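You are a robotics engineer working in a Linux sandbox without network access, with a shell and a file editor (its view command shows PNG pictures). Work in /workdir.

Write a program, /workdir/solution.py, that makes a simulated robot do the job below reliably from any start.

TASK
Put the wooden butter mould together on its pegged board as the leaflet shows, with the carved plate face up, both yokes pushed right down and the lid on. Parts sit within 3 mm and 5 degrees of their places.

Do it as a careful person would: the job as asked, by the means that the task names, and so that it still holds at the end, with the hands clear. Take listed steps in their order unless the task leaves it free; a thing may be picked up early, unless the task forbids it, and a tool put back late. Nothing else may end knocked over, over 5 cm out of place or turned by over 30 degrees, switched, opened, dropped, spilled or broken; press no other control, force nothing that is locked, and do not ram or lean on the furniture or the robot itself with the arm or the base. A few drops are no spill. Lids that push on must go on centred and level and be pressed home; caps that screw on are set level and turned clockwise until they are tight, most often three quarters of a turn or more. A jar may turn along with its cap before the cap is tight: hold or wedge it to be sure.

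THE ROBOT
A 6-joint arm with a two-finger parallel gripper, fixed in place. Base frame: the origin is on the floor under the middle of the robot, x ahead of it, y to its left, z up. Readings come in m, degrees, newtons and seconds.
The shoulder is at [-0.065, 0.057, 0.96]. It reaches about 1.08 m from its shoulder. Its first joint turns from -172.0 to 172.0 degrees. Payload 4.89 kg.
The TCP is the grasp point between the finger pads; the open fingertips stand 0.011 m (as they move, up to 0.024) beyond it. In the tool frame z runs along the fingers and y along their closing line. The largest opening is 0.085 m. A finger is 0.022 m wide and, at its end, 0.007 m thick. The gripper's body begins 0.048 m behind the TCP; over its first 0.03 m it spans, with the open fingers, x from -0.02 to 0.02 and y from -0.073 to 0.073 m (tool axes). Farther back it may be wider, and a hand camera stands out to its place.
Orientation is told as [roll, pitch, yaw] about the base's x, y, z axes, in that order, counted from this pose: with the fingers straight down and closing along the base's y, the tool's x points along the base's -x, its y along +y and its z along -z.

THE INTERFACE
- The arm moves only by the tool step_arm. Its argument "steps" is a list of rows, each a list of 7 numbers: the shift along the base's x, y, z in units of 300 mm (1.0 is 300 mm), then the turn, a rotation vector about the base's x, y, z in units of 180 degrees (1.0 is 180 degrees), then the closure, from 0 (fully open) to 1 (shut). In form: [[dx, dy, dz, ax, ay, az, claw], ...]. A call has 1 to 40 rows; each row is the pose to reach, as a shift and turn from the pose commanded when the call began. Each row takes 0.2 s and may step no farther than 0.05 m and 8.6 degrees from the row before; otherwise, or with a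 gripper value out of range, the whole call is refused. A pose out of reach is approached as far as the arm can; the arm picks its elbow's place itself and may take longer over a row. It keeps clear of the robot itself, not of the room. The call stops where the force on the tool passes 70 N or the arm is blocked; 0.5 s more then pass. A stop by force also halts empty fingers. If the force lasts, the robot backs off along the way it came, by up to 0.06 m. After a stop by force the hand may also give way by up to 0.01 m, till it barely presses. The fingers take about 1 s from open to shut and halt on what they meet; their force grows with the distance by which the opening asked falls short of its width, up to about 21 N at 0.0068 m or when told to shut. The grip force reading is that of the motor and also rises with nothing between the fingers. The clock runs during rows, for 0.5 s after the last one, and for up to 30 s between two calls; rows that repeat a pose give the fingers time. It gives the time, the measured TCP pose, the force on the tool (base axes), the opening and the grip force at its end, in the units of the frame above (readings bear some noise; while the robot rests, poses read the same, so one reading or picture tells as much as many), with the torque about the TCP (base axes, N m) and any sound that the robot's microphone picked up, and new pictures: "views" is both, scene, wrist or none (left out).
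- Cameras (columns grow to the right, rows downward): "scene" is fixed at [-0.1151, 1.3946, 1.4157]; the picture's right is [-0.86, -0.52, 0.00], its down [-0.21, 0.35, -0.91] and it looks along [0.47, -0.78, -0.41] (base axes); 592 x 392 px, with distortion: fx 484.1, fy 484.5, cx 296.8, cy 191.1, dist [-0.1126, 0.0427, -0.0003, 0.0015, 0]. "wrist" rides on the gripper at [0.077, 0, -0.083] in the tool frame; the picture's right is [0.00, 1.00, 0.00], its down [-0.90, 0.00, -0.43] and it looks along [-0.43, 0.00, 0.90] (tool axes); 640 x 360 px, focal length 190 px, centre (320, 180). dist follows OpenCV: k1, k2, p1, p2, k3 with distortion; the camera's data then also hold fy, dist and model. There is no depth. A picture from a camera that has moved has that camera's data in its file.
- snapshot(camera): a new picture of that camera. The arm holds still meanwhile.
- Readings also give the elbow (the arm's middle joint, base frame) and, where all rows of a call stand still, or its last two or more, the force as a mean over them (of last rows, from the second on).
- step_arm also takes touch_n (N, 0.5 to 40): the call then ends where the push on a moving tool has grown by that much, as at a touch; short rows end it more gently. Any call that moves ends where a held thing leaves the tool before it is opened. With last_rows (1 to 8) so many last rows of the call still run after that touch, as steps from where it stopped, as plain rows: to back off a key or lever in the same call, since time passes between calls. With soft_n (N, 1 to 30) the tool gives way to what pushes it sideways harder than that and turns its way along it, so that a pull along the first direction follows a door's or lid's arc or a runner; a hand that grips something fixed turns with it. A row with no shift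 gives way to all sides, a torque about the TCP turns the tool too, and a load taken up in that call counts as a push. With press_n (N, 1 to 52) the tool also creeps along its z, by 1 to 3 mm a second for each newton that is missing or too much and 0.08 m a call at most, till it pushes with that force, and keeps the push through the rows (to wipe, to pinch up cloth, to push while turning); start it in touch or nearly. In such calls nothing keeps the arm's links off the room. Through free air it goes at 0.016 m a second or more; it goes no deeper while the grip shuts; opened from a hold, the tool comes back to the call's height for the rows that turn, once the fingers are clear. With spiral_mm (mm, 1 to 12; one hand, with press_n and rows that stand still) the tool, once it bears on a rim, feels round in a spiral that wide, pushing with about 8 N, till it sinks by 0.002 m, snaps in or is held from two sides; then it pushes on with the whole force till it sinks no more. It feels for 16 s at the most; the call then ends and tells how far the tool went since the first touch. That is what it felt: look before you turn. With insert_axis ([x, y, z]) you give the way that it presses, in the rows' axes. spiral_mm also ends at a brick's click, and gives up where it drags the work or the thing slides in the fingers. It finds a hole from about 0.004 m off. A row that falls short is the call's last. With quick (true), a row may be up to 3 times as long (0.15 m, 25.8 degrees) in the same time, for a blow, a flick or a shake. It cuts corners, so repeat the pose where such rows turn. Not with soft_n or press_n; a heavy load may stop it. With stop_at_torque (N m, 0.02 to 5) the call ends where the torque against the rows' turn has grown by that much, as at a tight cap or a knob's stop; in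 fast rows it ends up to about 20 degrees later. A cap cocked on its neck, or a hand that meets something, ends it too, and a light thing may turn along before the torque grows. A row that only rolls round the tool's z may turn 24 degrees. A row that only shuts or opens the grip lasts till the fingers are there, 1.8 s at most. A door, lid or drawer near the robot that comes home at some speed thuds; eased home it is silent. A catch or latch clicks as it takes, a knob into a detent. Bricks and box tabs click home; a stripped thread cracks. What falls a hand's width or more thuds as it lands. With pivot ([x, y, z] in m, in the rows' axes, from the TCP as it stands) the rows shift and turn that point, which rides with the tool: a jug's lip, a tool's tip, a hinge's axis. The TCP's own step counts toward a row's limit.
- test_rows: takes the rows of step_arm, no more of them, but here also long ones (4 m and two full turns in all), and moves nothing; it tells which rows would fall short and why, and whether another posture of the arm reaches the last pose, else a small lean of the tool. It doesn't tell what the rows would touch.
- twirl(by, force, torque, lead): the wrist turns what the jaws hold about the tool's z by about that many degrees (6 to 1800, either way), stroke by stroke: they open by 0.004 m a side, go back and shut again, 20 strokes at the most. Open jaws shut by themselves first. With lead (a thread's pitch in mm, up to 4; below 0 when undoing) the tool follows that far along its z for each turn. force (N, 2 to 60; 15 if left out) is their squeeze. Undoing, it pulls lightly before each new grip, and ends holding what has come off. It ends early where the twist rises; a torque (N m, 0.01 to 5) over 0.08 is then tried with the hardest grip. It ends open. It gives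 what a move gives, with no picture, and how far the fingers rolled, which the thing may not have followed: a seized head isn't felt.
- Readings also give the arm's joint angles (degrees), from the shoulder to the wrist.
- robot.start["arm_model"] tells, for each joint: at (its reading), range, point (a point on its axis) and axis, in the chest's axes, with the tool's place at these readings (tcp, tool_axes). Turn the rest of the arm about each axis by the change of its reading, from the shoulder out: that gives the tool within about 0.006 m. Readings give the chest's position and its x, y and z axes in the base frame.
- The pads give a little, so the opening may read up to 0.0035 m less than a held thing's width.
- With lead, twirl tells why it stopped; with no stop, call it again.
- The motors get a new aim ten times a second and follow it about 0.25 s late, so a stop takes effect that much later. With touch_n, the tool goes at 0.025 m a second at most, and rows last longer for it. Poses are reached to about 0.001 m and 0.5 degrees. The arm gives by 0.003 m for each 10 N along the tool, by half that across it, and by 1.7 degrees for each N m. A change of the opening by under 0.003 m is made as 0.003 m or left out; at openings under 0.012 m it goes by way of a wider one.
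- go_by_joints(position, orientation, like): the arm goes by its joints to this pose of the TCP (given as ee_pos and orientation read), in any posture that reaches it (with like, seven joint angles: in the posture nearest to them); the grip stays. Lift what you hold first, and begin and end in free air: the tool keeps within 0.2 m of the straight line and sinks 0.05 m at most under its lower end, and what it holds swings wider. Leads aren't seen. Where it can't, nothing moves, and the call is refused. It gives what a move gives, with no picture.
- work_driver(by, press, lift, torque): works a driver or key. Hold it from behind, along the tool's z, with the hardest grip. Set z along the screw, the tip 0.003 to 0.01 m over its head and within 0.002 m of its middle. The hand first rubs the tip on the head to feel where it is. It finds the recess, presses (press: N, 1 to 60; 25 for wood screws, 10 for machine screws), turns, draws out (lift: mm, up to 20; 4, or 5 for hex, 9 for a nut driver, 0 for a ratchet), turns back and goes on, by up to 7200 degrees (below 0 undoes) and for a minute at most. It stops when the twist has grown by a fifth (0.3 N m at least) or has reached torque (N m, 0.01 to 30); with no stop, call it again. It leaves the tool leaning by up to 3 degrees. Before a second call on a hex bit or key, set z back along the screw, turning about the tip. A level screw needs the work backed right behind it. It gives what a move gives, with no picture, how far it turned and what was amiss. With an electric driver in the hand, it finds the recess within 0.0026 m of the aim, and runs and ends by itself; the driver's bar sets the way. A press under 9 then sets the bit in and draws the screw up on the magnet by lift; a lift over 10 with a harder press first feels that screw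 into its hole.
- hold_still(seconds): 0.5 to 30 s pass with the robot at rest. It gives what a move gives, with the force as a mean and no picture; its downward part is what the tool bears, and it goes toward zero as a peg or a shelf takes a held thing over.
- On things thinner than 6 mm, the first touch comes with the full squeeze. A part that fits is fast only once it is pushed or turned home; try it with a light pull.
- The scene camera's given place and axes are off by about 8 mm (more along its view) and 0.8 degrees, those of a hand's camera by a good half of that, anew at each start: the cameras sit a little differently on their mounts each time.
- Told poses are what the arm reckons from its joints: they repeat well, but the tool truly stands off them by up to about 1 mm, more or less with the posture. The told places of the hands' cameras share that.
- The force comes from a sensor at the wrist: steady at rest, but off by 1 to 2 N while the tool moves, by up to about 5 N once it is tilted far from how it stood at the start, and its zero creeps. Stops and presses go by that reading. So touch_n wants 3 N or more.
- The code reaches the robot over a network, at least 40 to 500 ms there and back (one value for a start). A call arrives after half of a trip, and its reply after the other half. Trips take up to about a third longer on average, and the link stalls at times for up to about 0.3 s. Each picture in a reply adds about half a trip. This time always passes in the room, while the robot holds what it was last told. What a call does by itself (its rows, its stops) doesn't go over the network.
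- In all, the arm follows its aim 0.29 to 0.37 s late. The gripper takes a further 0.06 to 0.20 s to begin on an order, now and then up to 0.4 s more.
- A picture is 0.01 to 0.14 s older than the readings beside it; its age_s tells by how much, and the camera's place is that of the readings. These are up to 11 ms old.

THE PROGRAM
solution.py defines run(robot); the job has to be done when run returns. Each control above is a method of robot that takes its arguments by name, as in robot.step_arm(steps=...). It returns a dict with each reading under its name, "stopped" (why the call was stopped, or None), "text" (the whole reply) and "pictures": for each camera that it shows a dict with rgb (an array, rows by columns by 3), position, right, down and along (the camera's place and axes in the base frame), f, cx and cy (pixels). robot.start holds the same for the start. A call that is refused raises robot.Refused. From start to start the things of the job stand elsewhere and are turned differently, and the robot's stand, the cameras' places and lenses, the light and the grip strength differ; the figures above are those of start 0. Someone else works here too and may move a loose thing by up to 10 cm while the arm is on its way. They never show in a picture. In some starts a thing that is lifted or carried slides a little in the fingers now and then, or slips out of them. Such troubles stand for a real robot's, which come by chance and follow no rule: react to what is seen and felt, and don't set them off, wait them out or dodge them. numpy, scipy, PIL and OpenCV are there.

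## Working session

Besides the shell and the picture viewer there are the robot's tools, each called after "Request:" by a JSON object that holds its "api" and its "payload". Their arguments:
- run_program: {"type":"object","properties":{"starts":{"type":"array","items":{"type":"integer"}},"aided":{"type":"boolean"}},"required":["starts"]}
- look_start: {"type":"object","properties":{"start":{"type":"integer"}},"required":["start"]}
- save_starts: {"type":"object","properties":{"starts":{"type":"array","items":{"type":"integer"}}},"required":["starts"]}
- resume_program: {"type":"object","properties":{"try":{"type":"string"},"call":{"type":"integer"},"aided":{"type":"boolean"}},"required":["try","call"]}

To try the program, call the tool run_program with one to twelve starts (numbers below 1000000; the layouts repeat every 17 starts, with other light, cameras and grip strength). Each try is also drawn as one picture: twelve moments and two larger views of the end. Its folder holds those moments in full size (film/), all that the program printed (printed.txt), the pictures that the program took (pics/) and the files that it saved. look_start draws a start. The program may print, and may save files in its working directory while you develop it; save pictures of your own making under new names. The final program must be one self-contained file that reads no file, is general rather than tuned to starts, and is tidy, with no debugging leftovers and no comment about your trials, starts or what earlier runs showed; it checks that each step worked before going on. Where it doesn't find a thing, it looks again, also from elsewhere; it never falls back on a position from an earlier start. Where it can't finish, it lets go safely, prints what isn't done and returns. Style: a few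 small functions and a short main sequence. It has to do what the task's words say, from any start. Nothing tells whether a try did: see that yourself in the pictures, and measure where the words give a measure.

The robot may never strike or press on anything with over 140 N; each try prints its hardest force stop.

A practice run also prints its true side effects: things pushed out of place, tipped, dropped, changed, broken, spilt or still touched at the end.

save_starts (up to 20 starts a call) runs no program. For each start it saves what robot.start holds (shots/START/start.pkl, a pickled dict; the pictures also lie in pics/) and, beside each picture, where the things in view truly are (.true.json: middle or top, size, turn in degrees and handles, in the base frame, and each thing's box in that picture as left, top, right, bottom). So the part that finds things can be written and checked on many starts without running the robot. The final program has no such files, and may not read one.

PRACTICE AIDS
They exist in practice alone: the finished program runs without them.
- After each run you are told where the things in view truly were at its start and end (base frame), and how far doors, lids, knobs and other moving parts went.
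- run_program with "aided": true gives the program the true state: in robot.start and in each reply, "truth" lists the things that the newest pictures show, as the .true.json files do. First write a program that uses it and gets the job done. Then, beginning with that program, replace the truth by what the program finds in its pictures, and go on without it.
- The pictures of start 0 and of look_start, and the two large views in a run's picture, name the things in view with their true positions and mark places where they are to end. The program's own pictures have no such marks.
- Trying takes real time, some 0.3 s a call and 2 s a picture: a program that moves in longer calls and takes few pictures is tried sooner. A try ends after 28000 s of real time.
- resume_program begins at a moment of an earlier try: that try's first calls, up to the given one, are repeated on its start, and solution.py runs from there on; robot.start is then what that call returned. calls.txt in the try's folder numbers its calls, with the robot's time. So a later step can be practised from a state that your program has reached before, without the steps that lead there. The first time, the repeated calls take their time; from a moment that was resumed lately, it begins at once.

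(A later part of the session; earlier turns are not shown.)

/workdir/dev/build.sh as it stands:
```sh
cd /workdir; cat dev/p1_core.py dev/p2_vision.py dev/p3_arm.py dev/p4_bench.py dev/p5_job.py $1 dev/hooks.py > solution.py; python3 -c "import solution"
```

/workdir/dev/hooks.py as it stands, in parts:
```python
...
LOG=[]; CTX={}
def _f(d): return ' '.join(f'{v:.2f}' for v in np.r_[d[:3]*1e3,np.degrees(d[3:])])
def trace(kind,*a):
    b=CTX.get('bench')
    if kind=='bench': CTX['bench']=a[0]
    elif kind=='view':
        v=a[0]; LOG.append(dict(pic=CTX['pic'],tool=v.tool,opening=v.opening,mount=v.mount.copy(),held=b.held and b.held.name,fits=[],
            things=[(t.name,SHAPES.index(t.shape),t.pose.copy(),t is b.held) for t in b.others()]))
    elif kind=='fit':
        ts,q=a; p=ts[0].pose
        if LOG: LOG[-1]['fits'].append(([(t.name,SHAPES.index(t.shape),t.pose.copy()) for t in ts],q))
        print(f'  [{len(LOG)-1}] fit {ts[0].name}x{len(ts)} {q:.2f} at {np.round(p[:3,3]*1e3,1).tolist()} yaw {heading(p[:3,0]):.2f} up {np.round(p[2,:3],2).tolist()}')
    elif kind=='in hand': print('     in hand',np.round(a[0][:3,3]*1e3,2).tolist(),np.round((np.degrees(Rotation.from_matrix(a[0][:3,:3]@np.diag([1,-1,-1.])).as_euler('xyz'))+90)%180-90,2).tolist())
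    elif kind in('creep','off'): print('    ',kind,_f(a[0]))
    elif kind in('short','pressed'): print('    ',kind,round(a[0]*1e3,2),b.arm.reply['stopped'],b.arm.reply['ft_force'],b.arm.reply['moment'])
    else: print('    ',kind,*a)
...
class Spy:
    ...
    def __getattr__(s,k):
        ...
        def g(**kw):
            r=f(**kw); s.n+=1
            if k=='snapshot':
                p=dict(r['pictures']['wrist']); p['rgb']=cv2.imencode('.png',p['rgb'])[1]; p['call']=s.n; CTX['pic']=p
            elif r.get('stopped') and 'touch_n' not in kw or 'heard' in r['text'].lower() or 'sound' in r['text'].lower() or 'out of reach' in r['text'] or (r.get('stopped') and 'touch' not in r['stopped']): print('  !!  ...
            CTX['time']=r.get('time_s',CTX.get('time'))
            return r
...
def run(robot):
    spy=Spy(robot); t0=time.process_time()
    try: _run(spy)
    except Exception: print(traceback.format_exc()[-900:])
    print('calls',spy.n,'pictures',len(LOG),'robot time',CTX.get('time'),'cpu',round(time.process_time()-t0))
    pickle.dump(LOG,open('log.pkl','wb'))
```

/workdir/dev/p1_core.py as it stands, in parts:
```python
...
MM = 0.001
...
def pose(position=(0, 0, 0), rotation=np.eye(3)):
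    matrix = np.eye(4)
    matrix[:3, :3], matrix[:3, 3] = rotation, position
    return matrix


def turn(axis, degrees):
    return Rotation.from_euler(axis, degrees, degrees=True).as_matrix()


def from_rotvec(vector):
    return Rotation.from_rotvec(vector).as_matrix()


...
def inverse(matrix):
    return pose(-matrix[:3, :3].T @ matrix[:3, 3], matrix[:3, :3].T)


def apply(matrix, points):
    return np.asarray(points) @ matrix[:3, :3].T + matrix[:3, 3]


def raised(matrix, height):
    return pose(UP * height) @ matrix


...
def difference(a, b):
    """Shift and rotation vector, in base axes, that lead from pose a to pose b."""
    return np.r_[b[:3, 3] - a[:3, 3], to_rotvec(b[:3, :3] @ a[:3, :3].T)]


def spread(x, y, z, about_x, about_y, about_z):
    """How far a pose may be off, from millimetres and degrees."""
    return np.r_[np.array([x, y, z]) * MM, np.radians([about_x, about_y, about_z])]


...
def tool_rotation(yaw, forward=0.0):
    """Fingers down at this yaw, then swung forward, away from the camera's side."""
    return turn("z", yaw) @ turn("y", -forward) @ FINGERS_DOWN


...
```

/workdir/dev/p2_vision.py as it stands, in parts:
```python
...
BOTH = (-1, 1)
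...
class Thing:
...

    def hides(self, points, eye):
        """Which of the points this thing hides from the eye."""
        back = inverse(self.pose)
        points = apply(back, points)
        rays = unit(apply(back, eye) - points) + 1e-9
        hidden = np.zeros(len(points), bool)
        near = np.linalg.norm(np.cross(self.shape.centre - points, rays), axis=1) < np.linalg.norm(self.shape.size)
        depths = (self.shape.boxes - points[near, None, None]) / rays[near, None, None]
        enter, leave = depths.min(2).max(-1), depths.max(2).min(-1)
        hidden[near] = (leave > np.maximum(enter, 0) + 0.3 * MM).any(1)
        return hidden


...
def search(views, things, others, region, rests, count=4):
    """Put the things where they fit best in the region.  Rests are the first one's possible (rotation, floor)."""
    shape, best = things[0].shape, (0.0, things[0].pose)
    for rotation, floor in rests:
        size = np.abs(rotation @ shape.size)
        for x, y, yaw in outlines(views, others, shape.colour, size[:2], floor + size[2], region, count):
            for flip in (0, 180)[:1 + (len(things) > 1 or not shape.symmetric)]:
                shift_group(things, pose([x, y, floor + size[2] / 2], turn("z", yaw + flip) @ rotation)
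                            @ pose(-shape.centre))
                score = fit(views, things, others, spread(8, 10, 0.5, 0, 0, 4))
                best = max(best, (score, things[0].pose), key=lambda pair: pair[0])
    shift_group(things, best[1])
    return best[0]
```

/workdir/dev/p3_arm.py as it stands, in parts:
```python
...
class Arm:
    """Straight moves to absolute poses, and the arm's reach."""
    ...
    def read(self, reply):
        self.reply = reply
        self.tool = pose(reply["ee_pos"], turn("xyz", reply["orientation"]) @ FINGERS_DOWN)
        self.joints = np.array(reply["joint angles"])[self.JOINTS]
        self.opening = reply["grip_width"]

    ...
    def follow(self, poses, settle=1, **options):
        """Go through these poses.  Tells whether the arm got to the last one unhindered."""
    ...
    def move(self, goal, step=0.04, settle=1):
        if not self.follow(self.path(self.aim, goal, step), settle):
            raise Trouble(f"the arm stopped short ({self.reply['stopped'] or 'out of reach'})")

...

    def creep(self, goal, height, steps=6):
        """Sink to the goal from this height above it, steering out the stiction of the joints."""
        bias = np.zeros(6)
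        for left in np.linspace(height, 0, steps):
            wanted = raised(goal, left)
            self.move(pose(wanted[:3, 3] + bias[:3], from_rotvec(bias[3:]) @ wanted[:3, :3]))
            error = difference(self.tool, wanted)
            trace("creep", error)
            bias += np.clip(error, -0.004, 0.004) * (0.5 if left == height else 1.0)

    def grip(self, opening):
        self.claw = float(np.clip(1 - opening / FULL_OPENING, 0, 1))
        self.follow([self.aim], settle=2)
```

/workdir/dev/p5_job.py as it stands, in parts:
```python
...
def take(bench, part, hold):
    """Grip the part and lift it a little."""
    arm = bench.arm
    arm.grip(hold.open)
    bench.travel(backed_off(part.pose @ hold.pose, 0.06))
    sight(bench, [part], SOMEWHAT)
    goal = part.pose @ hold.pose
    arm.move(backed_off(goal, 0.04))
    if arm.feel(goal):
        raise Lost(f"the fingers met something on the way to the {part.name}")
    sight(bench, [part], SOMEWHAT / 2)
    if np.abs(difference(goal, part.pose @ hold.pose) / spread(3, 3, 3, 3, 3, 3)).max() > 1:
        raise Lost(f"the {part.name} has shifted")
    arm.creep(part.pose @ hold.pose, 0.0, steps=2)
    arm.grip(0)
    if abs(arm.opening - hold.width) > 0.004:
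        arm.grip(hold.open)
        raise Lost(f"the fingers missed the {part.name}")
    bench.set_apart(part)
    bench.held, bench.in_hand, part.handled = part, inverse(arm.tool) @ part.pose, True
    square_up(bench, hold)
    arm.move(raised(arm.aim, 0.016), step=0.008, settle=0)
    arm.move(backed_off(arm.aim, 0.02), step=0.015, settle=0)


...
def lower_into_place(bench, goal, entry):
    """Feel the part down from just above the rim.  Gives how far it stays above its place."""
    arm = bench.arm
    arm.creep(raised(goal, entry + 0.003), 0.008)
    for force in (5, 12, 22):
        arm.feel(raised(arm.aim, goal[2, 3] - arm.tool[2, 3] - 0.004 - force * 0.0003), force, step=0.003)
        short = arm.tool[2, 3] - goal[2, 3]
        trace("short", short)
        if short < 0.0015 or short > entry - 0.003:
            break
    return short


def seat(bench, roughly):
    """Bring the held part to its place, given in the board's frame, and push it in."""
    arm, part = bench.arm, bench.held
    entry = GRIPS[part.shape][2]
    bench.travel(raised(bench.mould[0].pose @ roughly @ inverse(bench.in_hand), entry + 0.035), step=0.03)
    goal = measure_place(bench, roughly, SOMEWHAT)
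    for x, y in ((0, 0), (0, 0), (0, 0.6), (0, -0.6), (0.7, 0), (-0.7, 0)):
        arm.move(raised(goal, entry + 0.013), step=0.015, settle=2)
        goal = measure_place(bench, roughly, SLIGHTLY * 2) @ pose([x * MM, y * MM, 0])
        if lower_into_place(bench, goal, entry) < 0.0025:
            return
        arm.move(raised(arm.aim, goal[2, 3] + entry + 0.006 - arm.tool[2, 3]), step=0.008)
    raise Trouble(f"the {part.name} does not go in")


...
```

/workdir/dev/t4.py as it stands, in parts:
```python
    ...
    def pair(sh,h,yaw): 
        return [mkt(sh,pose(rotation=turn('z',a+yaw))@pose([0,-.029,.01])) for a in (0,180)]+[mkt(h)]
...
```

View /workdir/runs/007_start5/film.png

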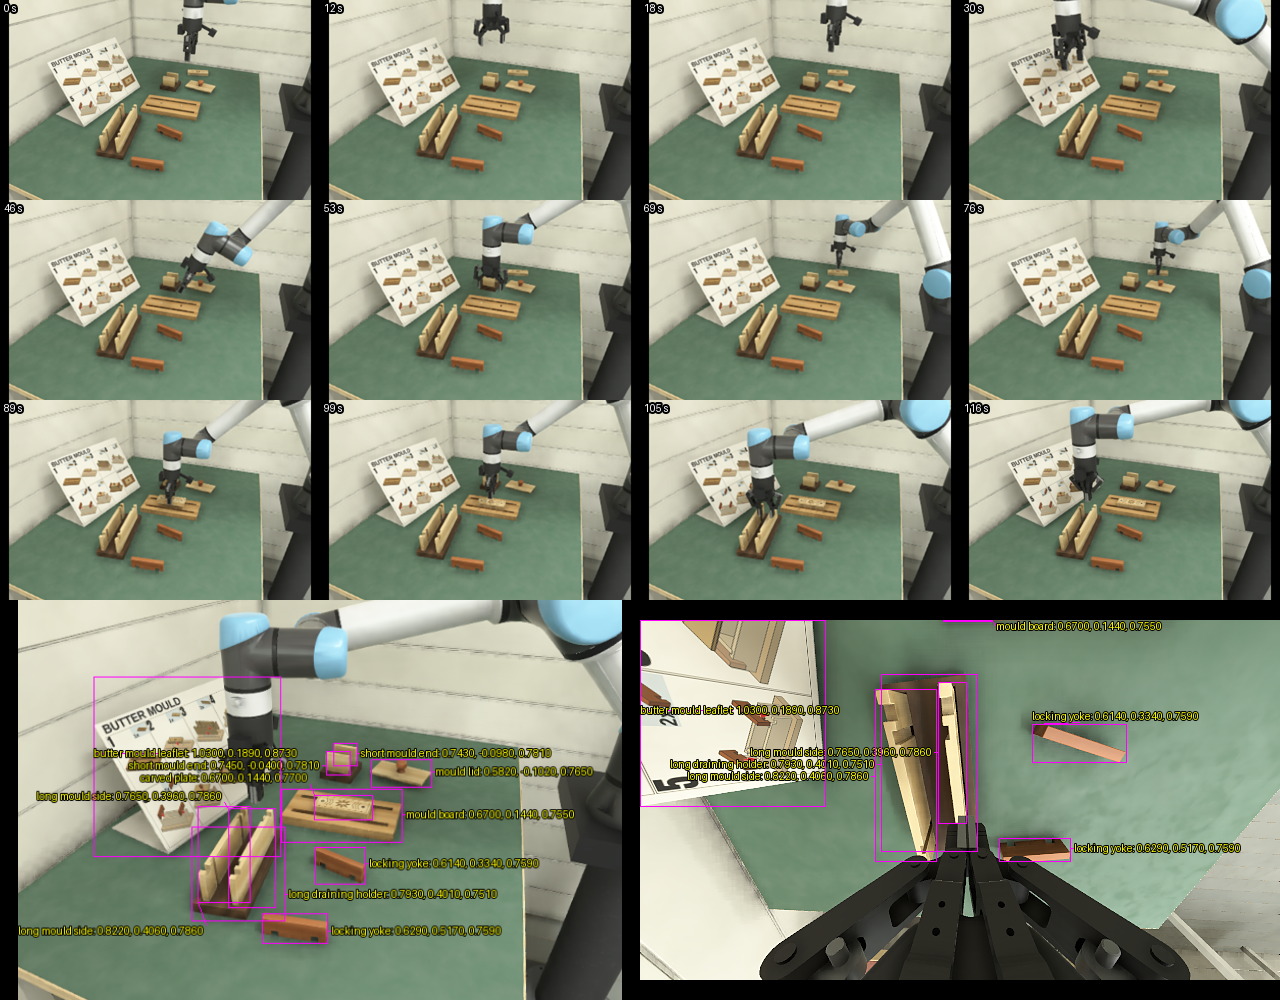

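```bash
cd /workdir; cat > dev/exp1.py <<'E'

def run(robot):
    a=Arm(robot); g=pose([0.66,0.14,0.93],tool_rotation(10)); a.move(g,settle=2)
    def off(g,d): return pose(g[:3,3]+d[:3],from_rotvec(d[3:])@g[:3,:3])
    def e(g): return ' '.join(f'{v:5.2f}' for v in np.r_[difference(g,a.tool)[:3]*1e3,np.degrees(difference(g,a.tool)[3:])])
    print('A')
    for d in [(0,0,15,0,0,0),(0,5,15,0,0,0),(0,-5,15,0,0,0),(0,5,15,0,0,0),(0,1.5,15,0,0,0),(0,-1.5,15,0,0,0),(5,0,15,0,0,1),(-5,0,15,0,0,-1),(0,5,15,1,0,1),(0,5,15,-1,0,1),(0,5,15,1,0,1),(0,20,15,3,0,3),(0,-20,15,-3,0,-3)]:
        a.move(off(g,spread(*d))); a.move(g,step=.008); r=e(g); a.read(robot.hold_still(seconds=2)); print(d,r,'|',e(g))
    print('B')
    for k in range(8): p=raised(g,-.002*k); a.move(p); print(k,e(p))
    g=p; print('C y')
    for k in [.2,.4,.6,.8,1,1.2,1.4,1.6,1.4,1.2,1,.8,.6,.4,.2,0]: a.move(off(g,spread(0,k,0,0,0,0))); print(k,e(g))
    print('C yaw')
    for k in [.1,.2,.3,.4,.5,.6,.5,.4,.3,.2,.1,0]: a.move(off(g,spread(0,0,0,0,0,k))); print(k,e(g))
E
sh dev/build.sh dev/exp1.py
```

```text
(no output)
```

Request:
{"api": "run_program", "payload": {"starts": [5], "aided": true}}

```text
start 5: the program ran to its end; ended at 107 s after 76 calls; force stops 0; side effects: none; picture: runs/008_start5/film.png
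truly, at the start (base frame, m): mould board middle [0.67, 0.144, 0.755], turned 4.0 degrees; carved plate middle [0.639, -0.298, 0.748], turned -166.0 degrees; long mould side middle [0.765, 0.396, 0.786], turned -80.0 degrees; short mould end middle [0.745, -0.04, 0.781], turned -92.0 degrees; locking yoke middle [0.629, 0.517, 0.759], turned 100.0 degrees; long mould side middle [0.822, 0.406, 0.786], turned 100.0 degrees; short mould end middle [0.743, -0.098, 0.781], turned -92.0 degrees; locking yoke middle [0.614, 0.334, 0.759], turned 78.0 degrees; mould lid middle [0.582, -0.102, 0.765], turned -9.0 degrees; short draining holder middle [0.744, -0.069, 0.751], turned -92.0 degrees; long draining holder middle [0.793, 0.401, 0.751], turned -80.0 degrees
truly, at the end (base frame, m): mould board middle [0.67, 0.144, 0.755], turned 4.0 degrees; carved plate middle [0.639, -0.298, 0.748], turned -166.0 degrees; long mould side middle [0.765, 0.396, 0.786], turned -80.0 degrees; short mould end middle [0.745, -0.04, 0.781], turned -92.0 degrees; locking yoke middle [0.629, 0.517, 0.759], turned 100.0 degrees; long mould side middle [0.822, 0.406, 0.786], turned 100.0 degrees; short mould end middle [0.743, -0.098, 0.781], turned -92.0 degrees; locking yoke middle [0.614, 0.334, 0.759], turned 78.0 degrees; mould lid middle [0.582, -0.102, 0.765], turned -9.0 degrees; short draining holder middle [0.744, -0.069, 0.751], turned -92.0 degrees; long draining holder middle [0.793, 0.401, 0.751], turned -80.0 degrees; butter mould leaflet middle [1.03, 0.189, 0.873], turned -99.0 degrees
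) -0.30 -0.30  0.00  0.02 -0.10 -0.20 | -0.30 -0.30  0.10  0.12 -0.08 -0.20
(0, 5, 15, 0, 0, 0)  0.00 -0.50 -0.20  0.12 -0.08 -0.20 |  0.00 -0.40  0.00  0.12 -0.08 -0.20
(0, 1.5, 15, 0, 0, 0) -0.40 -0.30 -0.30  0.12 -0.08 -0.20 | -0.40 -0.30 -0.20  0.12 -0.08 -0.20
(0, -1.5, 15, 0, 0, 0) -0.20 -0.30 -0.10  0.12 -0.08 -0.20 | -0.20 -0.30  0.00  0.12 -0.08 -0.20
(5, 0, 15, 0, 0, 1)  0.10 -0.50  0.00  0.12 -0.08 -0.10 |  0.10 -0.60  0.20  0.12 -0.08 -0.10
(-5, 0, 15, 0, 0, -1) -0.10 -0.60 -0.10  0.12 -0.08 -0.10 | -0.20 -0.60  0.00  0.12 -0.08 -0.10
(0, 5, 15, 1, 0, 1) -0.30 -0.10  0.10  0.02 -0.10  0.10 | -0.30  0.00  0.20  0.02 -0.10  0.10
(0, 5, 15, -1, 0, 1)  0.00 -0.40 -0.10  0.12 -0.08  0.00 |  0.00 -0.40  0.00  0.12 -0.08  0.00
(0, 5, 15, 1, 0, 1)  0.20 -0.40  0.10 -0.08 -0.12 -0.10 |  0.20 -0.40  0.20 -0.06 -0.21 -0.10
(0, 20, 15, 3, 0, 3)  0.00  0.10 -0.20  0.21 -0.06  0.20 |  0.00  0.20 -0.10  0.21 -0.06  0.20
(0, -20, 15, -3, 0, -3)  0.30  0.00 -0.20  0.02 -0.10  0.10 |  0.30 -0.20  0.00  0.02 -0.10  0.00
B
0  0.30 -0.20 -0.10  0.02 -0.10  0.00
1  0.30 -0.30 -0.20  0.02 -0.10  0.00
2  0.30 -0.40 -0.10  0.02 -0.10  0.00
3  0.30 -0.10 -0.30  0.02 -0.10  0.00
4  0.70 -0.30 -0.20  0.02 -0.10  0.00
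5  0.40  0.00 -0.20  0.02 -0.10  0.00
6  0.50 -0.10 -0.20  0.02 -0.10  0.00
7  0.40 -0.30 -0.20  0.02 -0.10  0.00
C y
0.2  0.40 -0.30 -0.10  0.02 -0.10  0.00
0.4  0.40 -0.30 -0.10  0.02 -0.10  0.00
0.6  0.40 -0.30 -0.10  0.02 -0.10  0.00
0.8  0.00  0.70 -0.30  0.02 -0.10  0.00
1  0.00  0.70 -0.30  0.02 -0.10  0.00
1.2  0.00  0.70 -0.30  0.02 -0.10  0.00
1.4  0.00  0.70 -0.30  0.02 -0.10  0.00
1.6  0.00  0.70 -0.30  0.02 -0.10  0.00
1.4  0.00  0.70 -0.30  0.02 -0.10  0.00
1.2  0.00  0.70 -0.30  0.02 -0.10  0.00
1  0.00  0.70 -0.30  0.02 -0.10  0.00
0.8  0.00  0.70 -0.30  0.02 -0.10  0.00
0.6  0.00  0.70 -0.30  0.02 -0.10  0.00
0.4  0.40 -0.10 -0.20  0.02 -0.10  0.00
0.2  0.40 -0.10 -0.20  0.02 -0.10  0.00
0  0.40 -0.10 -0.20  0.02 -0.10  0.00
C yaw
0.1  0.40 -0.10 -0.20  0.02 -0.10  0.00
0.2  0.40 -0.10 -0.20  0.02 -0.10  0.00
0.3  0.40 -0.10 -0.20  0.02 -0.10  0.00
0.4  0.40 -0.10 -0.20  0.02 -0.10  0.50
0.5  0.40 -0.10 -0.20  0.02 -0.10  0.50
0.6  0.40  0.00 -0.20  0.02 -0.10  0.50
0.5  0.40  0.00 -0.20  0.02 -0.10  0.50
0.4  0.40 -0.10 -0.20  0.02 -0.10  0.50
0.3  0.40 -0.10 -0.20  0.02 -0.10  0.50
0.2  0.40  0.00 -0.20  0.02 -0.10  0.00
0.1  0.40  0.00 -0.20  0.02 -0.10  0.00
0  0.40 -0.10 -0.20  0.02 -0.10  0.00
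calls 76 pictures 0 robot time 106.9 cpu 0
```

```bash
cd /workdir; cat runs/008_start5/printed.txt | head -32
```

```text
A
(0, 0, 15, 0, 0, 0)  0.00 -0.50 -0.30  0.12 -0.08 -0.20 |  0.10 -0.50 -0.20  0.12 -0.08 -0.20
(0, 5, 15, 0, 0, 0) -0.20 -0.60 -0.50  0.12 -0.08 -0.20 | -0.20 -0.60 -0.30  0.12 -0.08 -0.20
(0, -5, 15, 0, 0, 0) -0.30 -0.30  0.00  0.02 -0.10 -0.20 | -0.30 -0.30  0.10  0.12 -0.08 -0.20
(0, 5, 15, 0, 0, 0)  0.00 -0.50 -0.20  0.12 -0.08 -0.20 |  0.00 -0.40  0.00  0.12 -0.08 -0.20
(0, 1.5, 15, 0, 0, 0) -0.40 -0.30 -0.30  0.12 -0.08 -0.20 | -0.40 -0.30 -0.20  0.12 -0.08 -0.20
(0, -1.5, 15, 0, 0, 0) -0.20 -0.30 -0.10  0.12 -0.08 -0.20 | -0.20 -0.30  0.00  0.12 -0.08 -0.20
(5, 0, 15, 0, 0, 1)  0.10 -0.50  0.00  0.12 -0.08 -0.10 |  0.10 -0.60  0.20  0.12 -0.08 -0.10
(-5, 0, 15, 0, 0, -1) -0.10 -0.60 -0.10  0.12 -0.08 -0.10 | -0.20 -0.60  0.00  0.12 -0.08 -0.10
(0, 5, 15, 1, 0, 1) -0.30 -0.10  0.10  0.02 -0.10  0.10 | -0.30  0.00  0.20  0.02 -0.10  0.10
(0, 5, 15, -1, 0, 1)  0.00 -0.40 -0.10  0.12 -0.08  0.00 |  0.00 -0.40  0.00  0.12 -0.08  0.00
(0, 5, 15, 1, 0, 1)  0.20 -0.40  0.10 -0.08 -0.12 -0.10 |  0.20 -0.40  0.20 -0.06 -0.21 -0.10
(0, 20, 15, 3, 0, 3)  0.00  0.10 -0.20  0.21 -0.06  0.20 |  0.00  0.20 -0.10  0.21 -0.06  0.20
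(0, -20, 15, -3, 0, -3)  0.30  0.00 -0.20  0.02 -0.10  0.10 |  0.30 -0.20  0.00  0.02 -0.10  0.00
B
0  0.30 -0.20 -0.10  0.02 -0.10  0.00
1  0.30 -0.30 -0.20  0.02 -0.10  0.00
2  0.30 -0.40 -0.10  0.02 -0.10  0.00
3  0.30 -0.10 -0.30  0.02 -0.10  0.00
4  0.70 -0.30 -0.20  0.02 -0.10  0.00
5  0.40  0.00 -0.20  0.02 -0.10  0.00
6  0.50 -0.10 -0.20  0.02 -0.10  0.00
7  0.40 -0.30 -0.20  0.02 -0.10  0.00
C y
0.2  0.40 -0.30 -0.10  0.02 -0.10  0.00
0.4  0.40 -0.30 -0.10  0.02 -0.10  0.00
0.6  0.40 -0.30 -0.10  0.02 -0.10  0.00
0.8  0.00  0.70 -0.30  0.02 -0.10  0.00
1  0.00  0.70 -0.30  0.02 -0.10  0.00
1.2  0.00  0.70 -0.30  0.02 -0.10  0.00
1.4  0.00  0.70 -0.30  0.02 -0.10  0.00
1.6  0.00  0.70 -0.30  0.02 -0.10  0.00
```

```bash
cd /workdir; python3 - <<'E'
s=open('dev/p3_arm.py').read()
i=s.index("    def creep("); j=s.index("    def grip(")
s=s[:i]+'''    def true_up(self, goal, tolerance):
        """Bring the tool's yaw within this many degrees of the goal's.  Tiny turns only work with a run-up."""
        bias = 0.0
        for attempt in range(8):
            error = np.degrees(difference(self.tool, goal)[5])
            trace("yaw", round(error, 2))
            if abs(error) < tolerance:
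                return
            bias += 0.4 * error * (attempt > 0)
            self.follow([pose(self.aim[:3, 3], turn("z", angle) @ goal[:3, :3])
                         for angle in (bias + 1.5 * BOTH[attempt % 2], bias)])

    def creep(self, goal, tip, steps=3):
        """Sink to the goal's height in short steps, steering this point of the tool over its own goal."""
        for height in np.linspace(self.tool[2, 3], goal[2, 3], steps + 1)[1:]:
            error = apply(goal, tip) - apply(self.tool, tip)
            trace("creep", np.r_[error, difference(self.tool, goal)[3:]])
            self.move(pose([*0.7 * error[:2], height - self.tool[2, 3]]) @ self.aim)
        trace("creep", np.r_[apply(goal, tip) - apply(self.tool, tip), difference(self.tool, goal)[3:]])

'''+s[j:]
open('dev/p3_arm.py','w').write(s)
s=open('dev/p5_job.py').read()
s=s.replace("    arm.creep(part.pose @ hold.pose, 0.0, steps=2)\n","    arm.move(part.pose @ hold.pose, settle=0)\n")
s=s.replace("    arm.creep(raised(goal, entry + 0.003), 0.008)\n","""    arm.move(raised(goal, entry + 0.012))
    arm.true_up(goal, np.degrees(0.45 * MM / bench.held.shape.size[0]))
    arm.creep(raised(goal, entry + 0.003), bench.in_hand[:3, 3])
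""")
s=s.replace("arm.move(raised(goal, entry + 0.013), step=0.015, settle=2)","arm.move(raised(goal, entry + 0.015), step=0.015, settle=2)")
open('dev/p5_job.py','w').write(s)
s=open('dev/p2_vision.py').read()
s=s.replace("""                best = max(best, (score, things[0].pose), key=lambda pair: pair[0])
""","""                if score > best[0] and not any(other.encloses(things[0].centre) for other in others):
                    best = score, things[0].pose
""")
s=s.replace("""    def hides(self, points, eye):""","""    def encloses(self, point):
        point = apply(inverse(self.pose), point)
        return ((point > self.shape.boxes[:, 0] - MM) & (point < self.shape.boxes[:, 1] + MM)).all(1).any()

    def hides(self, points, eye):""")
open('dev/p2_vision.py','w').write(s)
s=open('dev/hooks.py').read()
i=s.index("            elif r.get('stopped') and"); j=s.index("            CTX['time']")
s=s[:i]+"""            else:
                CALLS.append((s.n,k,{a:b for a,b in kw.items() if a!='steps'},len(kw.get('steps',[])),r['text']))
                extra=[l for l in r['text'].split('\\n') if l.split(':')[0] not in KNOWN and 'as much as was asked' not in l]
                if extra: print('  !! call',s.n,extra,r['ee_pos'],r['grip_width'])
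"""+s[j:]
s=s.replace("LOG=[];","""KNOWN=('time_s','ee_pos','orientation','ft_force','moment','grip_width','grasp_force','joint angles','elbow',"joints allow a turn about the tool's z of",'chest position','chest axes')
CALLS=[]; LOG=[];""")
s=s.replace("pickle.dump(LOG,open('log.pkl','wb'))","pickle.dump(LOG,open('log.pkl','wb')); pickle.dump(CALLS,open('calls.pkl','wb'))")
s=s.replace("b.arm.reply['stopped'],","bool(b.arm.reply['stopped']),")
# full trace goes to a file, only headlines are printed
s=s.replace("def _f(d)","""_print=print; OUT=[]
def print(*a,quiet=False):
    OUT.append(' '.join(map(str,a))); open('trace.txt','w').write('\\n'.join(OUT)+'\\n')
    if not OUT[-1].startswith('  '): _print(*a)
def _f(d)""")
open('dev/hooks.py','w').write(s)
E
sh dev/build.sh
```

```text
(no output)
```

Request:
{"api": "run_program", "payload": {"starts": [0]}}

```text
start 0: the program ran to its end; ended at 253 s after 128 calls; force stops 0; side effects: none; picture: runs/009_start0/film.png
truly, at the start (base frame, m): mould board middle [0.48, 0.317, 0.755], turned 48.0 degrees; carved plate middle [0.816, -0.12, 0.748], turned -146.0 degrees; long mould side middle [0.697, 0.573, 0.786], turned -104.0 degrees; short mould end middle [0.748, 0.17, 0.781], turned -116.0 degrees; locking yoke middle [0.435, 0.602, 0.759], turned -166.0 degrees; long mould side middle [0.753, 0.559, 0.786], turned 76.0 degrees; short mould end middle [0.723, 0.118, 0.781], turned -116.0 degrees; locking yoke middle [0.521, 0.543, 0.759], turned -132.0 degrees; mould lid middle [0.556, -0.007, 0.765], turned 3.0 degrees
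truly, at the end (base frame, m): mould board middle [0.481, 0.317, 0.755], turned 48.0 degrees; carved plate middle [0.482, 0.318, 0.77], turned -132.0 degrees; long mould side middle [0.457, 0.341, 0.788], turned -132.0 degrees; short mould end middle [0.748, 0.17, 0.781], turned -116.0 degrees; locking yoke middle [0.435, 0.602, 0.759], turned -166.0 degrees; long mould side middle [0.508, 0.296, 0.793], turned 48.0 degrees; short mould end middle [0.434, 0.265, 0.809], turned -132.0 degrees; locking yoke middle [0.521, 0.543, 0.759], turned -132.0 degrees; mould lid middle [0.556, -0.007, 0.765], turned 3.0 degrees; short draining holder middle [0.735, 0.144, 0.751], turned -116.0 degrees; long draining holder middle [0.725, 0.566, 0.751], turned -104.0 degrees
Traceback (most recent call last):
  File "solution.py", line 1121, in run
    try: _run(spy)
         ~~~~^^^^^
  File "solution.py", line 1074, in run
    add_part(bench, shape)
    ~~~~~~~~^^^^^^^^^^^^^^
  File "solution.py", line 1066, in add_part
    confirm(bench, part, roughly)
    ~~~~~~~^^^^^^^^^^^^^^^^^^^^^^
  File "solution.py", line 1037, in confirm
    raise Lost(f"the {part.name} does not sit right")
<run_path>.Lost: the end does not sit right

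calls 128 pictures 35 robot time 252.5 cpu 16
```

```bash
cd /workdir; cut -c1-220 runs/009_start0/trace.txt
```

```text
  !! call 1 ['mean force: [0.01, -0.02, 0.0]'] [0.1243, 0.4618, 1.0879] 0.0853
  !! call 2 ['mean force: [-0.17, 0.02, 0.2]'] [0.3423, 0.2284, 1.0604] 0.0853
  !! call 4 ['mean force: [-0.09, 0.41, 0.01]'] [0.5244, 0.1406, 1.0598] 0.0853
  !! call 6 ['mean force: [-0.47, 0.14, -0.34]'] [0.5354, 0.1454, 1.0607] 0.0853
  !! call 8 ['mean force: [-0.41, 0.17, 0.17]'] [0.5254, 0.5666, 1.06] 0.0853
  !! call 10 ['mean force: [0.01, -0.01, -0.01]'] [0.5286, 0.2965, 1.0603] 0.0853
  !! call 12 ['mean force: [0.05, -0.34, 0.16]'] [0.5323, 0.0262, 1.0599] 0.0853
  !! call 14 ['mean force: [0.04, 0.4, 0.22]'] [0.7524, 0.0296, 1.06] 0.0853
  !! call 16 ['mean force: [-0.14, 0.31, 0.21]'] [0.749, 0.2995, 1.06] 0.0853
  !! call 18 ['mean force: [0.02, 0.5, 0.13]'] [0.699, 0.5305, 1.0598] 0.0853
  !! call 20 ['mean force: [0.06, -0.04, 0.2]'] [0.4828, 0.3125, 0.9124] 0.0853
  !! call 22 ['mean force: [-0.03, 0.67, 0.54]'] [0.4916, 0.3041, 0.865] 0.0853
  !! call 24 ['mean force: [-0.16, -0.76, 0.17]'] [0.4647, 0.3623, 0.8738] 0.0853
  !! call 26 ['mean force: [1.63, 0.0, 0.4]'] [0.4389, 0.2926, 0.8736] 0.0853
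  !! call 28 ['mean force: [0.08, 0.79, -0.07]'] [0.5086, 0.2665, 0.8739] 0.0853
  !! call 30 ['mean force: [-0.07, -0.11, -0.03]'] [0.4826, 0.3249, 0.8653] 0.0853
  [14] fit boardx1 0.98 at [481.1, 317.6, 739.7] yaw 48.04 up [0.0, 0.0, 1.0]
  [14] fit boardx1 0.95 at [481.1, 317.7, 739.7] yaw 47.94 up [0.0, 0.0, 1.0]
  [14] fit boardx1 0.90 at [481.2, 317.7, 740.0] yaw 47.96 up [0.0, 0.0, 1.0]
  [14] fit lidx1 0.94 at [556.1, -5.8, 740.3] yaw 3.07 up [0.0, 0.0, 1.0]
  [14] fit platex1 0.95 at [816.8, -119.2, 739.9] yaw 33.47 up [0.0, 0.0, 1.0]
  [14] fit long sidex3 0.91 at [697.5, 573.6, 749.7] yaw -104.18 up [0.0, 0.0, 1.0]
  [14] fit endx3 0.90 at [723.2, 118.5, 749.7] yaw -25.89 up [0.0, 0.0, 1.0]
  [14] fit yokex1 0.96 at [435.4, 603.0, 739.7] yaw 104.29 up [0.0, 0.0, 1.0]
  [14] fit yokex1 0.86 at [521.5, 543.7, 739.7] yaw 137.73 up [0.0, 0.0, 1.0]
  !! call 32 ['mean force: [-0.33, -0.22, -0.09]'] [0.4826, 0.3248, 0.8653] 0.0783
  !! call 33 ['mean force: [0.0, -0.19, 0.09]'] [0.8171, -0.1194, 0.8246] 0.0783
  [15] fit platex1 0.85 at [818.5, -118.3, 739.6] yaw 33.56 up [0.0, 0.0, 1.0]
  [16] fit platex1 0.96 at [816.9, -119.2, 739.5] yaw 33.57 up [0.0, 0.0, 1.0]
  !! call 39 ['mean force: [0.5, -0.16, 0.24]'] [0.8166, -0.1192, 0.7636] 0.0536
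  !! call 43 ['mean force: [0.21, 0.26, -0.81]'] [0.4812, 0.317, 0.8286] 0.0536
  [17] fit boardx1 0.99 at [481.1, 317.5, 739.9] yaw 47.91 up [0.0, 0.0, 1.0]
  [17] fit platex1 0.94 at [481.7, 317.4, 804.6] yaw 47.87 up [0.01, 0.0, 1.0]
     in hand [-0.11, 0.55, 24.22] [0.01, 0.26, 0.09]
  !! call 45 ['mean force: [0.31, 0.04, -0.34]'] [0.4813, 0.3172, 0.8092] 0.0536
  [18] fit boardx1 0.96 at [480.9, 317.6, 739.7] yaw 47.94 up [0.0, 0.0, 1.0]
  [18] fit platex1 0.95 at [481.1, 317.2, 784.8] yaw 47.96 up [-0.0, -0.0, 1.0]
     in hand [-0.07, 0.67, 24.18] [0.02, 0.14, -0.01]
     yaw -0.08
     creep 0.16 0.13 -8.76 0.10 0.02 -0.08
     creep 0.06 0.13 -6.36 0.10 0.02 -0.08
     creep 0.26 0.23 -2.96 0.10 0.02 -0.08
     creep -0.94 -0.47 0.54 0.10 0.02 -0.08
     short -0.44 True [-1.1, -0.1, 1.8] [0.08, -0.1, 0.04]
  !! call 52 ['mean force: [-0.17, 0.43, 0.47]'] [0.4818, 0.3176, 0.7854] 0.0619
  [19] fit boardx1 0.99 at [481.2, 317.6, 739.6] yaw 47.91 up [0.0, 0.0, 1.0]
  [19] fit platex1 0.86 at [481.9, 317.6, 761.3] yaw 47.97 up [-0.0, 0.0, 1.0]
     off 0.65 -0.01 -0.28 -0.00 0.01 0.06
  !! call 55 ['mean force: [0.09, 0.19, -0.71]'] [0.4815, 0.3175, 0.8305] 0.0359
  !! call 56 ['mean force: [0.05, 0.47, 0.24]'] [0.6975, 0.5738, 0.8814] 0.0359
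  [20] fit long sidex1 0.99 at [697.5, 573.6, 749.7] yaw -104.20 up [0.0, 0.0, 1.0]
  [21] fit long sidex1 0.98 at [697.2, 573.5, 749.6] yaw -104.16 up [0.0, 0.0, 1.0]
  !! call 62 ['mean force: [0.39, 0.74, -0.06]'] [0.6972, 0.5739, 0.8217] 0.012
  !! call 65 ['mean force: [0.76, 0.35, -1.2]'] [0.4562, 0.3406, 0.8689] 0.012
  [22] fit boardx2 0.98 at [481.1, 317.7, 739.6] yaw 47.98 up [0.0, 0.0, 1.0]
  [22] fit long sidex1 0.91 at [456.8, 341.5, 795.5] yaw -132.00 up [-0.01, -0.0, 1.0]
     in hand [-0.74, 0.45, 73.17] [-0.0, -0.79, 0.16]
  !! call 67 ['mean force: [0.1, -0.21, -1.12]'] [0.4564, 0.3408, 0.8497] 0.012
  [23] fit boardx2 0.97 at [481.4, 318.0, 739.6] yaw 47.95 up [0.0, 0.0, 1.0]
  [23] fit long sidex1 0.92 at [456.8, 341.0, 776.2] yaw -131.92 up [-0.0, 0.0, 1.0]
     in hand [-0.78, 0.57, 73.17] [-0.01, -0.89, 0.08]
     yaw -0.17
     yaw -0.27
     yaw 0.13
     yaw -0.07
     creep 0.09 0.01 -8.93 0.07 0.06 -0.07
     creep 0.09 -0.09 -6.23 0.07 0.06 -0.07
     creep -0.21 0.91 -2.83 0.07 0.06 -0.07
     creep 0.19 -0.39 -0.43 0.07 0.06 -0.07
     short -1.07 True [0.4, 0.5, -0.1] [0.01, 0.0, 0.0]
  !! call 77 ['mean force: [0.08, 0.2, 0.3]'] [0.4566, 0.3409, 0.8237] 0.0204
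  [24] fit boardx2 0.96 at [481.3, 317.7, 739.8] yaw 47.96 up [0.0, 0.0, 1.0]
  [24] fit long sidex1 0.98 at [456.5, 340.9, 751.5] yaw -131.86 up [0.0, 0.0, 1.0]
     off 0.49 0.38 -0.22 -0.01 0.00 0.18
  !! call 80 ['mean force: [-0.05, 0.35, -0.39]'] [0.4573, 0.3413, 0.8686] 0.0363
  !! call 81 ['mean force: [0.09, 0.32, 0.36]'] [0.7539, 0.5586, 0.8819] 0.0363
  [25] fit long sidex1 0.99 at [753.4, 559.5, 749.5] yaw 75.81 up [0.0, 0.0, 1.0]
  [26] fit long sidex1 0.98 at [753.4, 559.5, 749.5] yaw 75.83 up [0.0, 0.0, 1.0]
  !! call 87 ['mean force: [-0.27, 0.1, 0.44]'] [0.7534, 0.5593, 0.8215] 0.012
  !! call 90 ['mean force: [0.22, 0.15, -1.1]'] [0.5068, 0.2944, 0.8688] 0.012
  [27] fit boardx3 0.86 at [481.6, 317.5, 739.7] yaw 47.87 up [0.0, 0.0, 1.0]
  [27] fit long sidex1 0.95 at [507.3, 294.5, 795.1] yaw 47.99 up [0.0, -0.0, 1.0]
     in hand [-0.29, 0.51, 73.63] [0.01, 0.31, 0.19]
  !! call 92 ['mean force: [0.3, 0.28, -0.71]'] [0.5075, 0.2948, 0.8506] 0.012
  [28] fit boardx3 0.87 at [481.6, 317.4, 739.7] yaw 47.88 up [0.0, 0.0, 1.0]
  [28] fit long sidex1 0.94 at [507.7, 294.7, 777.2] yaw 48.12 up [-0.0, -0.0, 1.0]
     in hand [0.04, 0.67, 73.59] [0.02, 0.05, 0.07]
     yaw -0.25
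     yaw -0.05
     creep -0.62 0.45 -8.86 0.17 -0.04 -0.05
     creep 0.48 0.15 -6.06 0.17 -0.04 -0.05
     creep 0.38 0.25 -2.56 0.17 -0.04 -0.05
     creep -0.62 -0.45 -0.16 0.17 -0.04 -0.05
     short 6.46 True [0.2, 0.2, -1.0] [0.01, 0.08, 0.0]
     short 3.16 True [-0.6, -0.4, 1.7] [0.12, -0.06, 0.02]
     short -2.84 False [-2.2, 1.6, 18.7] [0.05, 0.11, 0.02]
  !! call 102 ['mean force: [0.36, 0.25, 0.87]'] [0.5079, 0.2956, 0.8225] 0.0204
  [29] fit boardx3 0.88 at [481.3, 317.4, 739.9] yaw 47.81 up [0.0, 0.0, 1.0]
  [29] fit long sidex1 0.85 at [506.9, 295.0, 752.0] yaw 48.01 up [0.0, -0.0, 1.0]
     off 0.43 0.43 0.13 0.01 -0.01 0.19
  !! call 105 ['mean force: [0.23, 0.36, -0.71]'] [0.5076, 0.2946, 0.8599] 0.0363
  !! call 106 ['mean force: [0.07, 0.39, 0.09]'] [0.7238, 0.1183, 0.8761] 0.0363
  [30] fit endx1 0.99 at [723.3, 118.7, 749.8] yaw -25.94 up [0.0, 0.0, 1.0]
  [31] fit endx1 0.98 at [723.1, 118.7, 749.7] yaw -25.88 up [0.0, 0.0, 1.0]
  !! call 112 ['mean force: [0.41, 0.09, 0.51]'] [0.7234, 0.1187, 0.8165] 0.012
  !! call 115 ['mean force: [-0.06, 0.38, 0.2]'] [0.4352, 0.2647, 0.9254] 0.012
  [32] fit boardx4 0.83 at [481.6, 317.4, 739.7] yaw 47.88 up [0.0, 0.0, 1.0]
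  [32] fit endx1 0.96 at [435.9, 264.9, 858.2] yaw -42.39 up [0.0, -0.0, 1.0]
     in hand [-0.79, 0.32, 67.08] [0.02, 0.38, 0.16]
  !! call 117 ['mean force: [0.17, 0.23, -0.17]'] [0.4344, 0.2644, 0.9057] 0.012
  [33] fit boardx4 0.82 at [481.6, 317.5, 739.4] yaw 47.89 up [0.0, 0.0, 1.0]
  [33] fit endx1 0.99 at [435.2, 264.6, 838.4] yaw -42.45 up [-0.0, -0.0, 1.0]
     in hand [-0.83, 0.43, 67.12] [0.01, -0.05, 0.22]
     yaw -0.19
     creep -0.07 0.08 -8.99 -0.04 -0.17 -0.19
     creep -0.07 0.08 -5.99 -0.04 -0.17 -0.19
     creep -0.27 0.08 -2.99 -0.04 -0.17 -0.19
     creep 0.03 0.08 0.01 -0.04 -0.17 -0.19
     short 38.39 True [-0.3, 0.0, -0.9] [-0.04, -0.04, 0.01]
     short 23.69 True [0.0, -0.5, -0.7] [0.07, 0.02, -0.01]
     short -3.11 False [-3.0, -5.6, 17.9] [0.17, -0.05, 0.06]
  !! call 126 ['mean force: [0.43, -0.35, 0.59]'] [0.4342, 0.2652, 0.8253] 0.0199
  [34] fit boardx4 0.82 at [482.2, 318.3, 739.7] yaw 47.78 up [0.0, 0.0, 1.0]
  [34] fit endx1 0.48 at [435.0, 265.9, 761.6] yaw -42.00 up [0.0, 0.0, 1.0]
     off -0.09 -0.04 -0.01 0.00 -0.01 0.23
Traceback (most recent call last):
  File "solution.py", line 1121, in run
    try: _run(spy)
         ~~~~^^^^^
  File "solution.py", line 1074, in run
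    add_part(bench, shape)
    ~~~~~~~~^^^^^^^^^^^^^^
  File "solution.py", line 1066, in add_part
    confirm(bench, part, roughly)
    ~~~~~~~^^^^^^^^^^^^^^^^^^^^^^
  File "solution.py", line 1037, in confirm
    raise Lost(f"the {part.name} does not sit right")
<run_path>.Lost: the end does not sit right

calls 128 pictures 35 robot time 252.5 cpu 16
```

```bash
cd /workdir; sed -i "s/'chest axes')/'chest axes','mean force')/" dev/hooks.py; cat > dev/exp1.py <<'E'

def run(robot):
    a=Arm(robot); g=pose([0.50,0.42,0.93],tool_rotation(30)); a.move(g,settle=2)
    def off(g,d): return pose(g[:3,3]+d[:3],from_rotvec(d[3:])@g[:3,:3])
    def e(g): return ' '.join(f'{v:5.2f}' for v in np.r_[difference(g,a.tool)[:3]*1e3,np.degrees(difference(g,a.tool)[3:])])
    print(' y still')
    for k in np.r_[0:3.3:.3,3:-.1:-.3]: a.move(off(g,spread(0,k,0,0,0,0))); print(' ',round(k,1),e(g),a.joints)
    print(' y with z')
    for n,k in enumerate(np.r_[0:3.3:.3,3:-.1:-.3]): p=raised(g,-.002*n); a.move(off(p,spread(0,k,0,0,0,0))); print(' ',round(k,1),e(p))
    g=p; print(' y runup')
    for n,k in enumerate(np.r_[0:2.1:.2]): a.follow([off(g,spread(0,k-4,0,0,0,0)),off(g,spread(0,k,0,0,0,0))]); print(' ',round(k,1),e(g))
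    print(' big runup')
    for n,k in enumerate([0]*6): a.follow([off(g,spread(30,-30,0,0,0,0)),off(g,spread(0,k,0,0,0,0))]); print(' ',round(k,1),e(g))
    print(' roll')
    for k in np.r_[0:1.3:.15]: a.move(off(g,spread(0,0,0,k,0,0))); print(' ',round(k,2),e(g))
    print(' pivot')
    for k in range(8):
        a.read(robot.step_arm(steps=[[0,0.0002/.3,0,0,0,0,0]]*2,pivot=[0,0,-0.07])); print(' ',e(g))
    print(' soft')
    for k in range(8):
        a.read(robot.step_arm(steps=[[0,0.0002/.3,-0.002/.3,0,0,0,0]]*2,soft_n=10)); print(' ',e(g))
    print(' touch')
    for k in range(8):
        a.read(robot.step_arm(steps=[[0,0.0002/.3,0.002/.3,0,0,0,0]]*2,touch_n=10)); print(' ',e(g))
E
sh dev/build.sh dev/exp1.py; sed -i "s/startswith('  ')/startswith(' ')/" solution.py dev/hooks.py
```

```text
(no output)
```

Request:
{"api": "run_program", "payload": {"starts": [0], "aided": true}}

```text
start 0: the program ran to its end; ended at 141 s after 95 calls; force stops 0; side effects: none; picture: runs/010_start0/film.png
truly, at the start (base frame, m): mould board middle [0.48, 0.317, 0.755], turned 48.0 degrees; carved plate middle [0.816, -0.12, 0.748], turned -146.0 degrees; long mould side middle [0.697, 0.573, 0.786], turned -104.0 degrees; short mould end middle [0.748, 0.17, 0.781], turned -116.0 degrees; locking yoke middle [0.435, 0.602, 0.759], turned -166.0 degrees; long mould side middle [0.753, 0.559, 0.786], turned 76.0 degrees; short mould end middle [0.723, 0.118, 0.781], turned -116.0 degrees; locking yoke middle [0.521, 0.543, 0.759], turned -132.0 degrees; mould lid middle [0.556, -0.007, 0.765], turned 3.0 degrees
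truly, at the end (base frame, m): mould board middle [0.48, 0.317, 0.755], turned 48.0 degrees; carved plate middle [0.816, -0.12, 0.748], turned -146.0 degrees; long mould side middle [0.697, 0.573, 0.786], turned -104.0 degrees; short mould end middle [0.748, 0.17, 0.781], turned -116.0 degrees; locking yoke middle [0.435, 0.602, 0.759], turned -166.0 degrees; long mould side middle [0.753, 0.559, 0.786], turned 76.0 degrees; short mould end middle [0.723, 0.118, 0.781], turned -116.0 degrees; locking yoke middle [0.521, 0.543, 0.759], turned -132.0 degrees; mould lid middle [0.556, -0.007, 0.765], turned 3.0 degrees; long draining holder middle [0.725, 0.566, 0.751], turned -104.0 degrees; short draining holder middle [0.735, 0.144, 0.751], turned -116.0 degrees
calls 95 pictures 0 robot time 140.6 cpu 0
```

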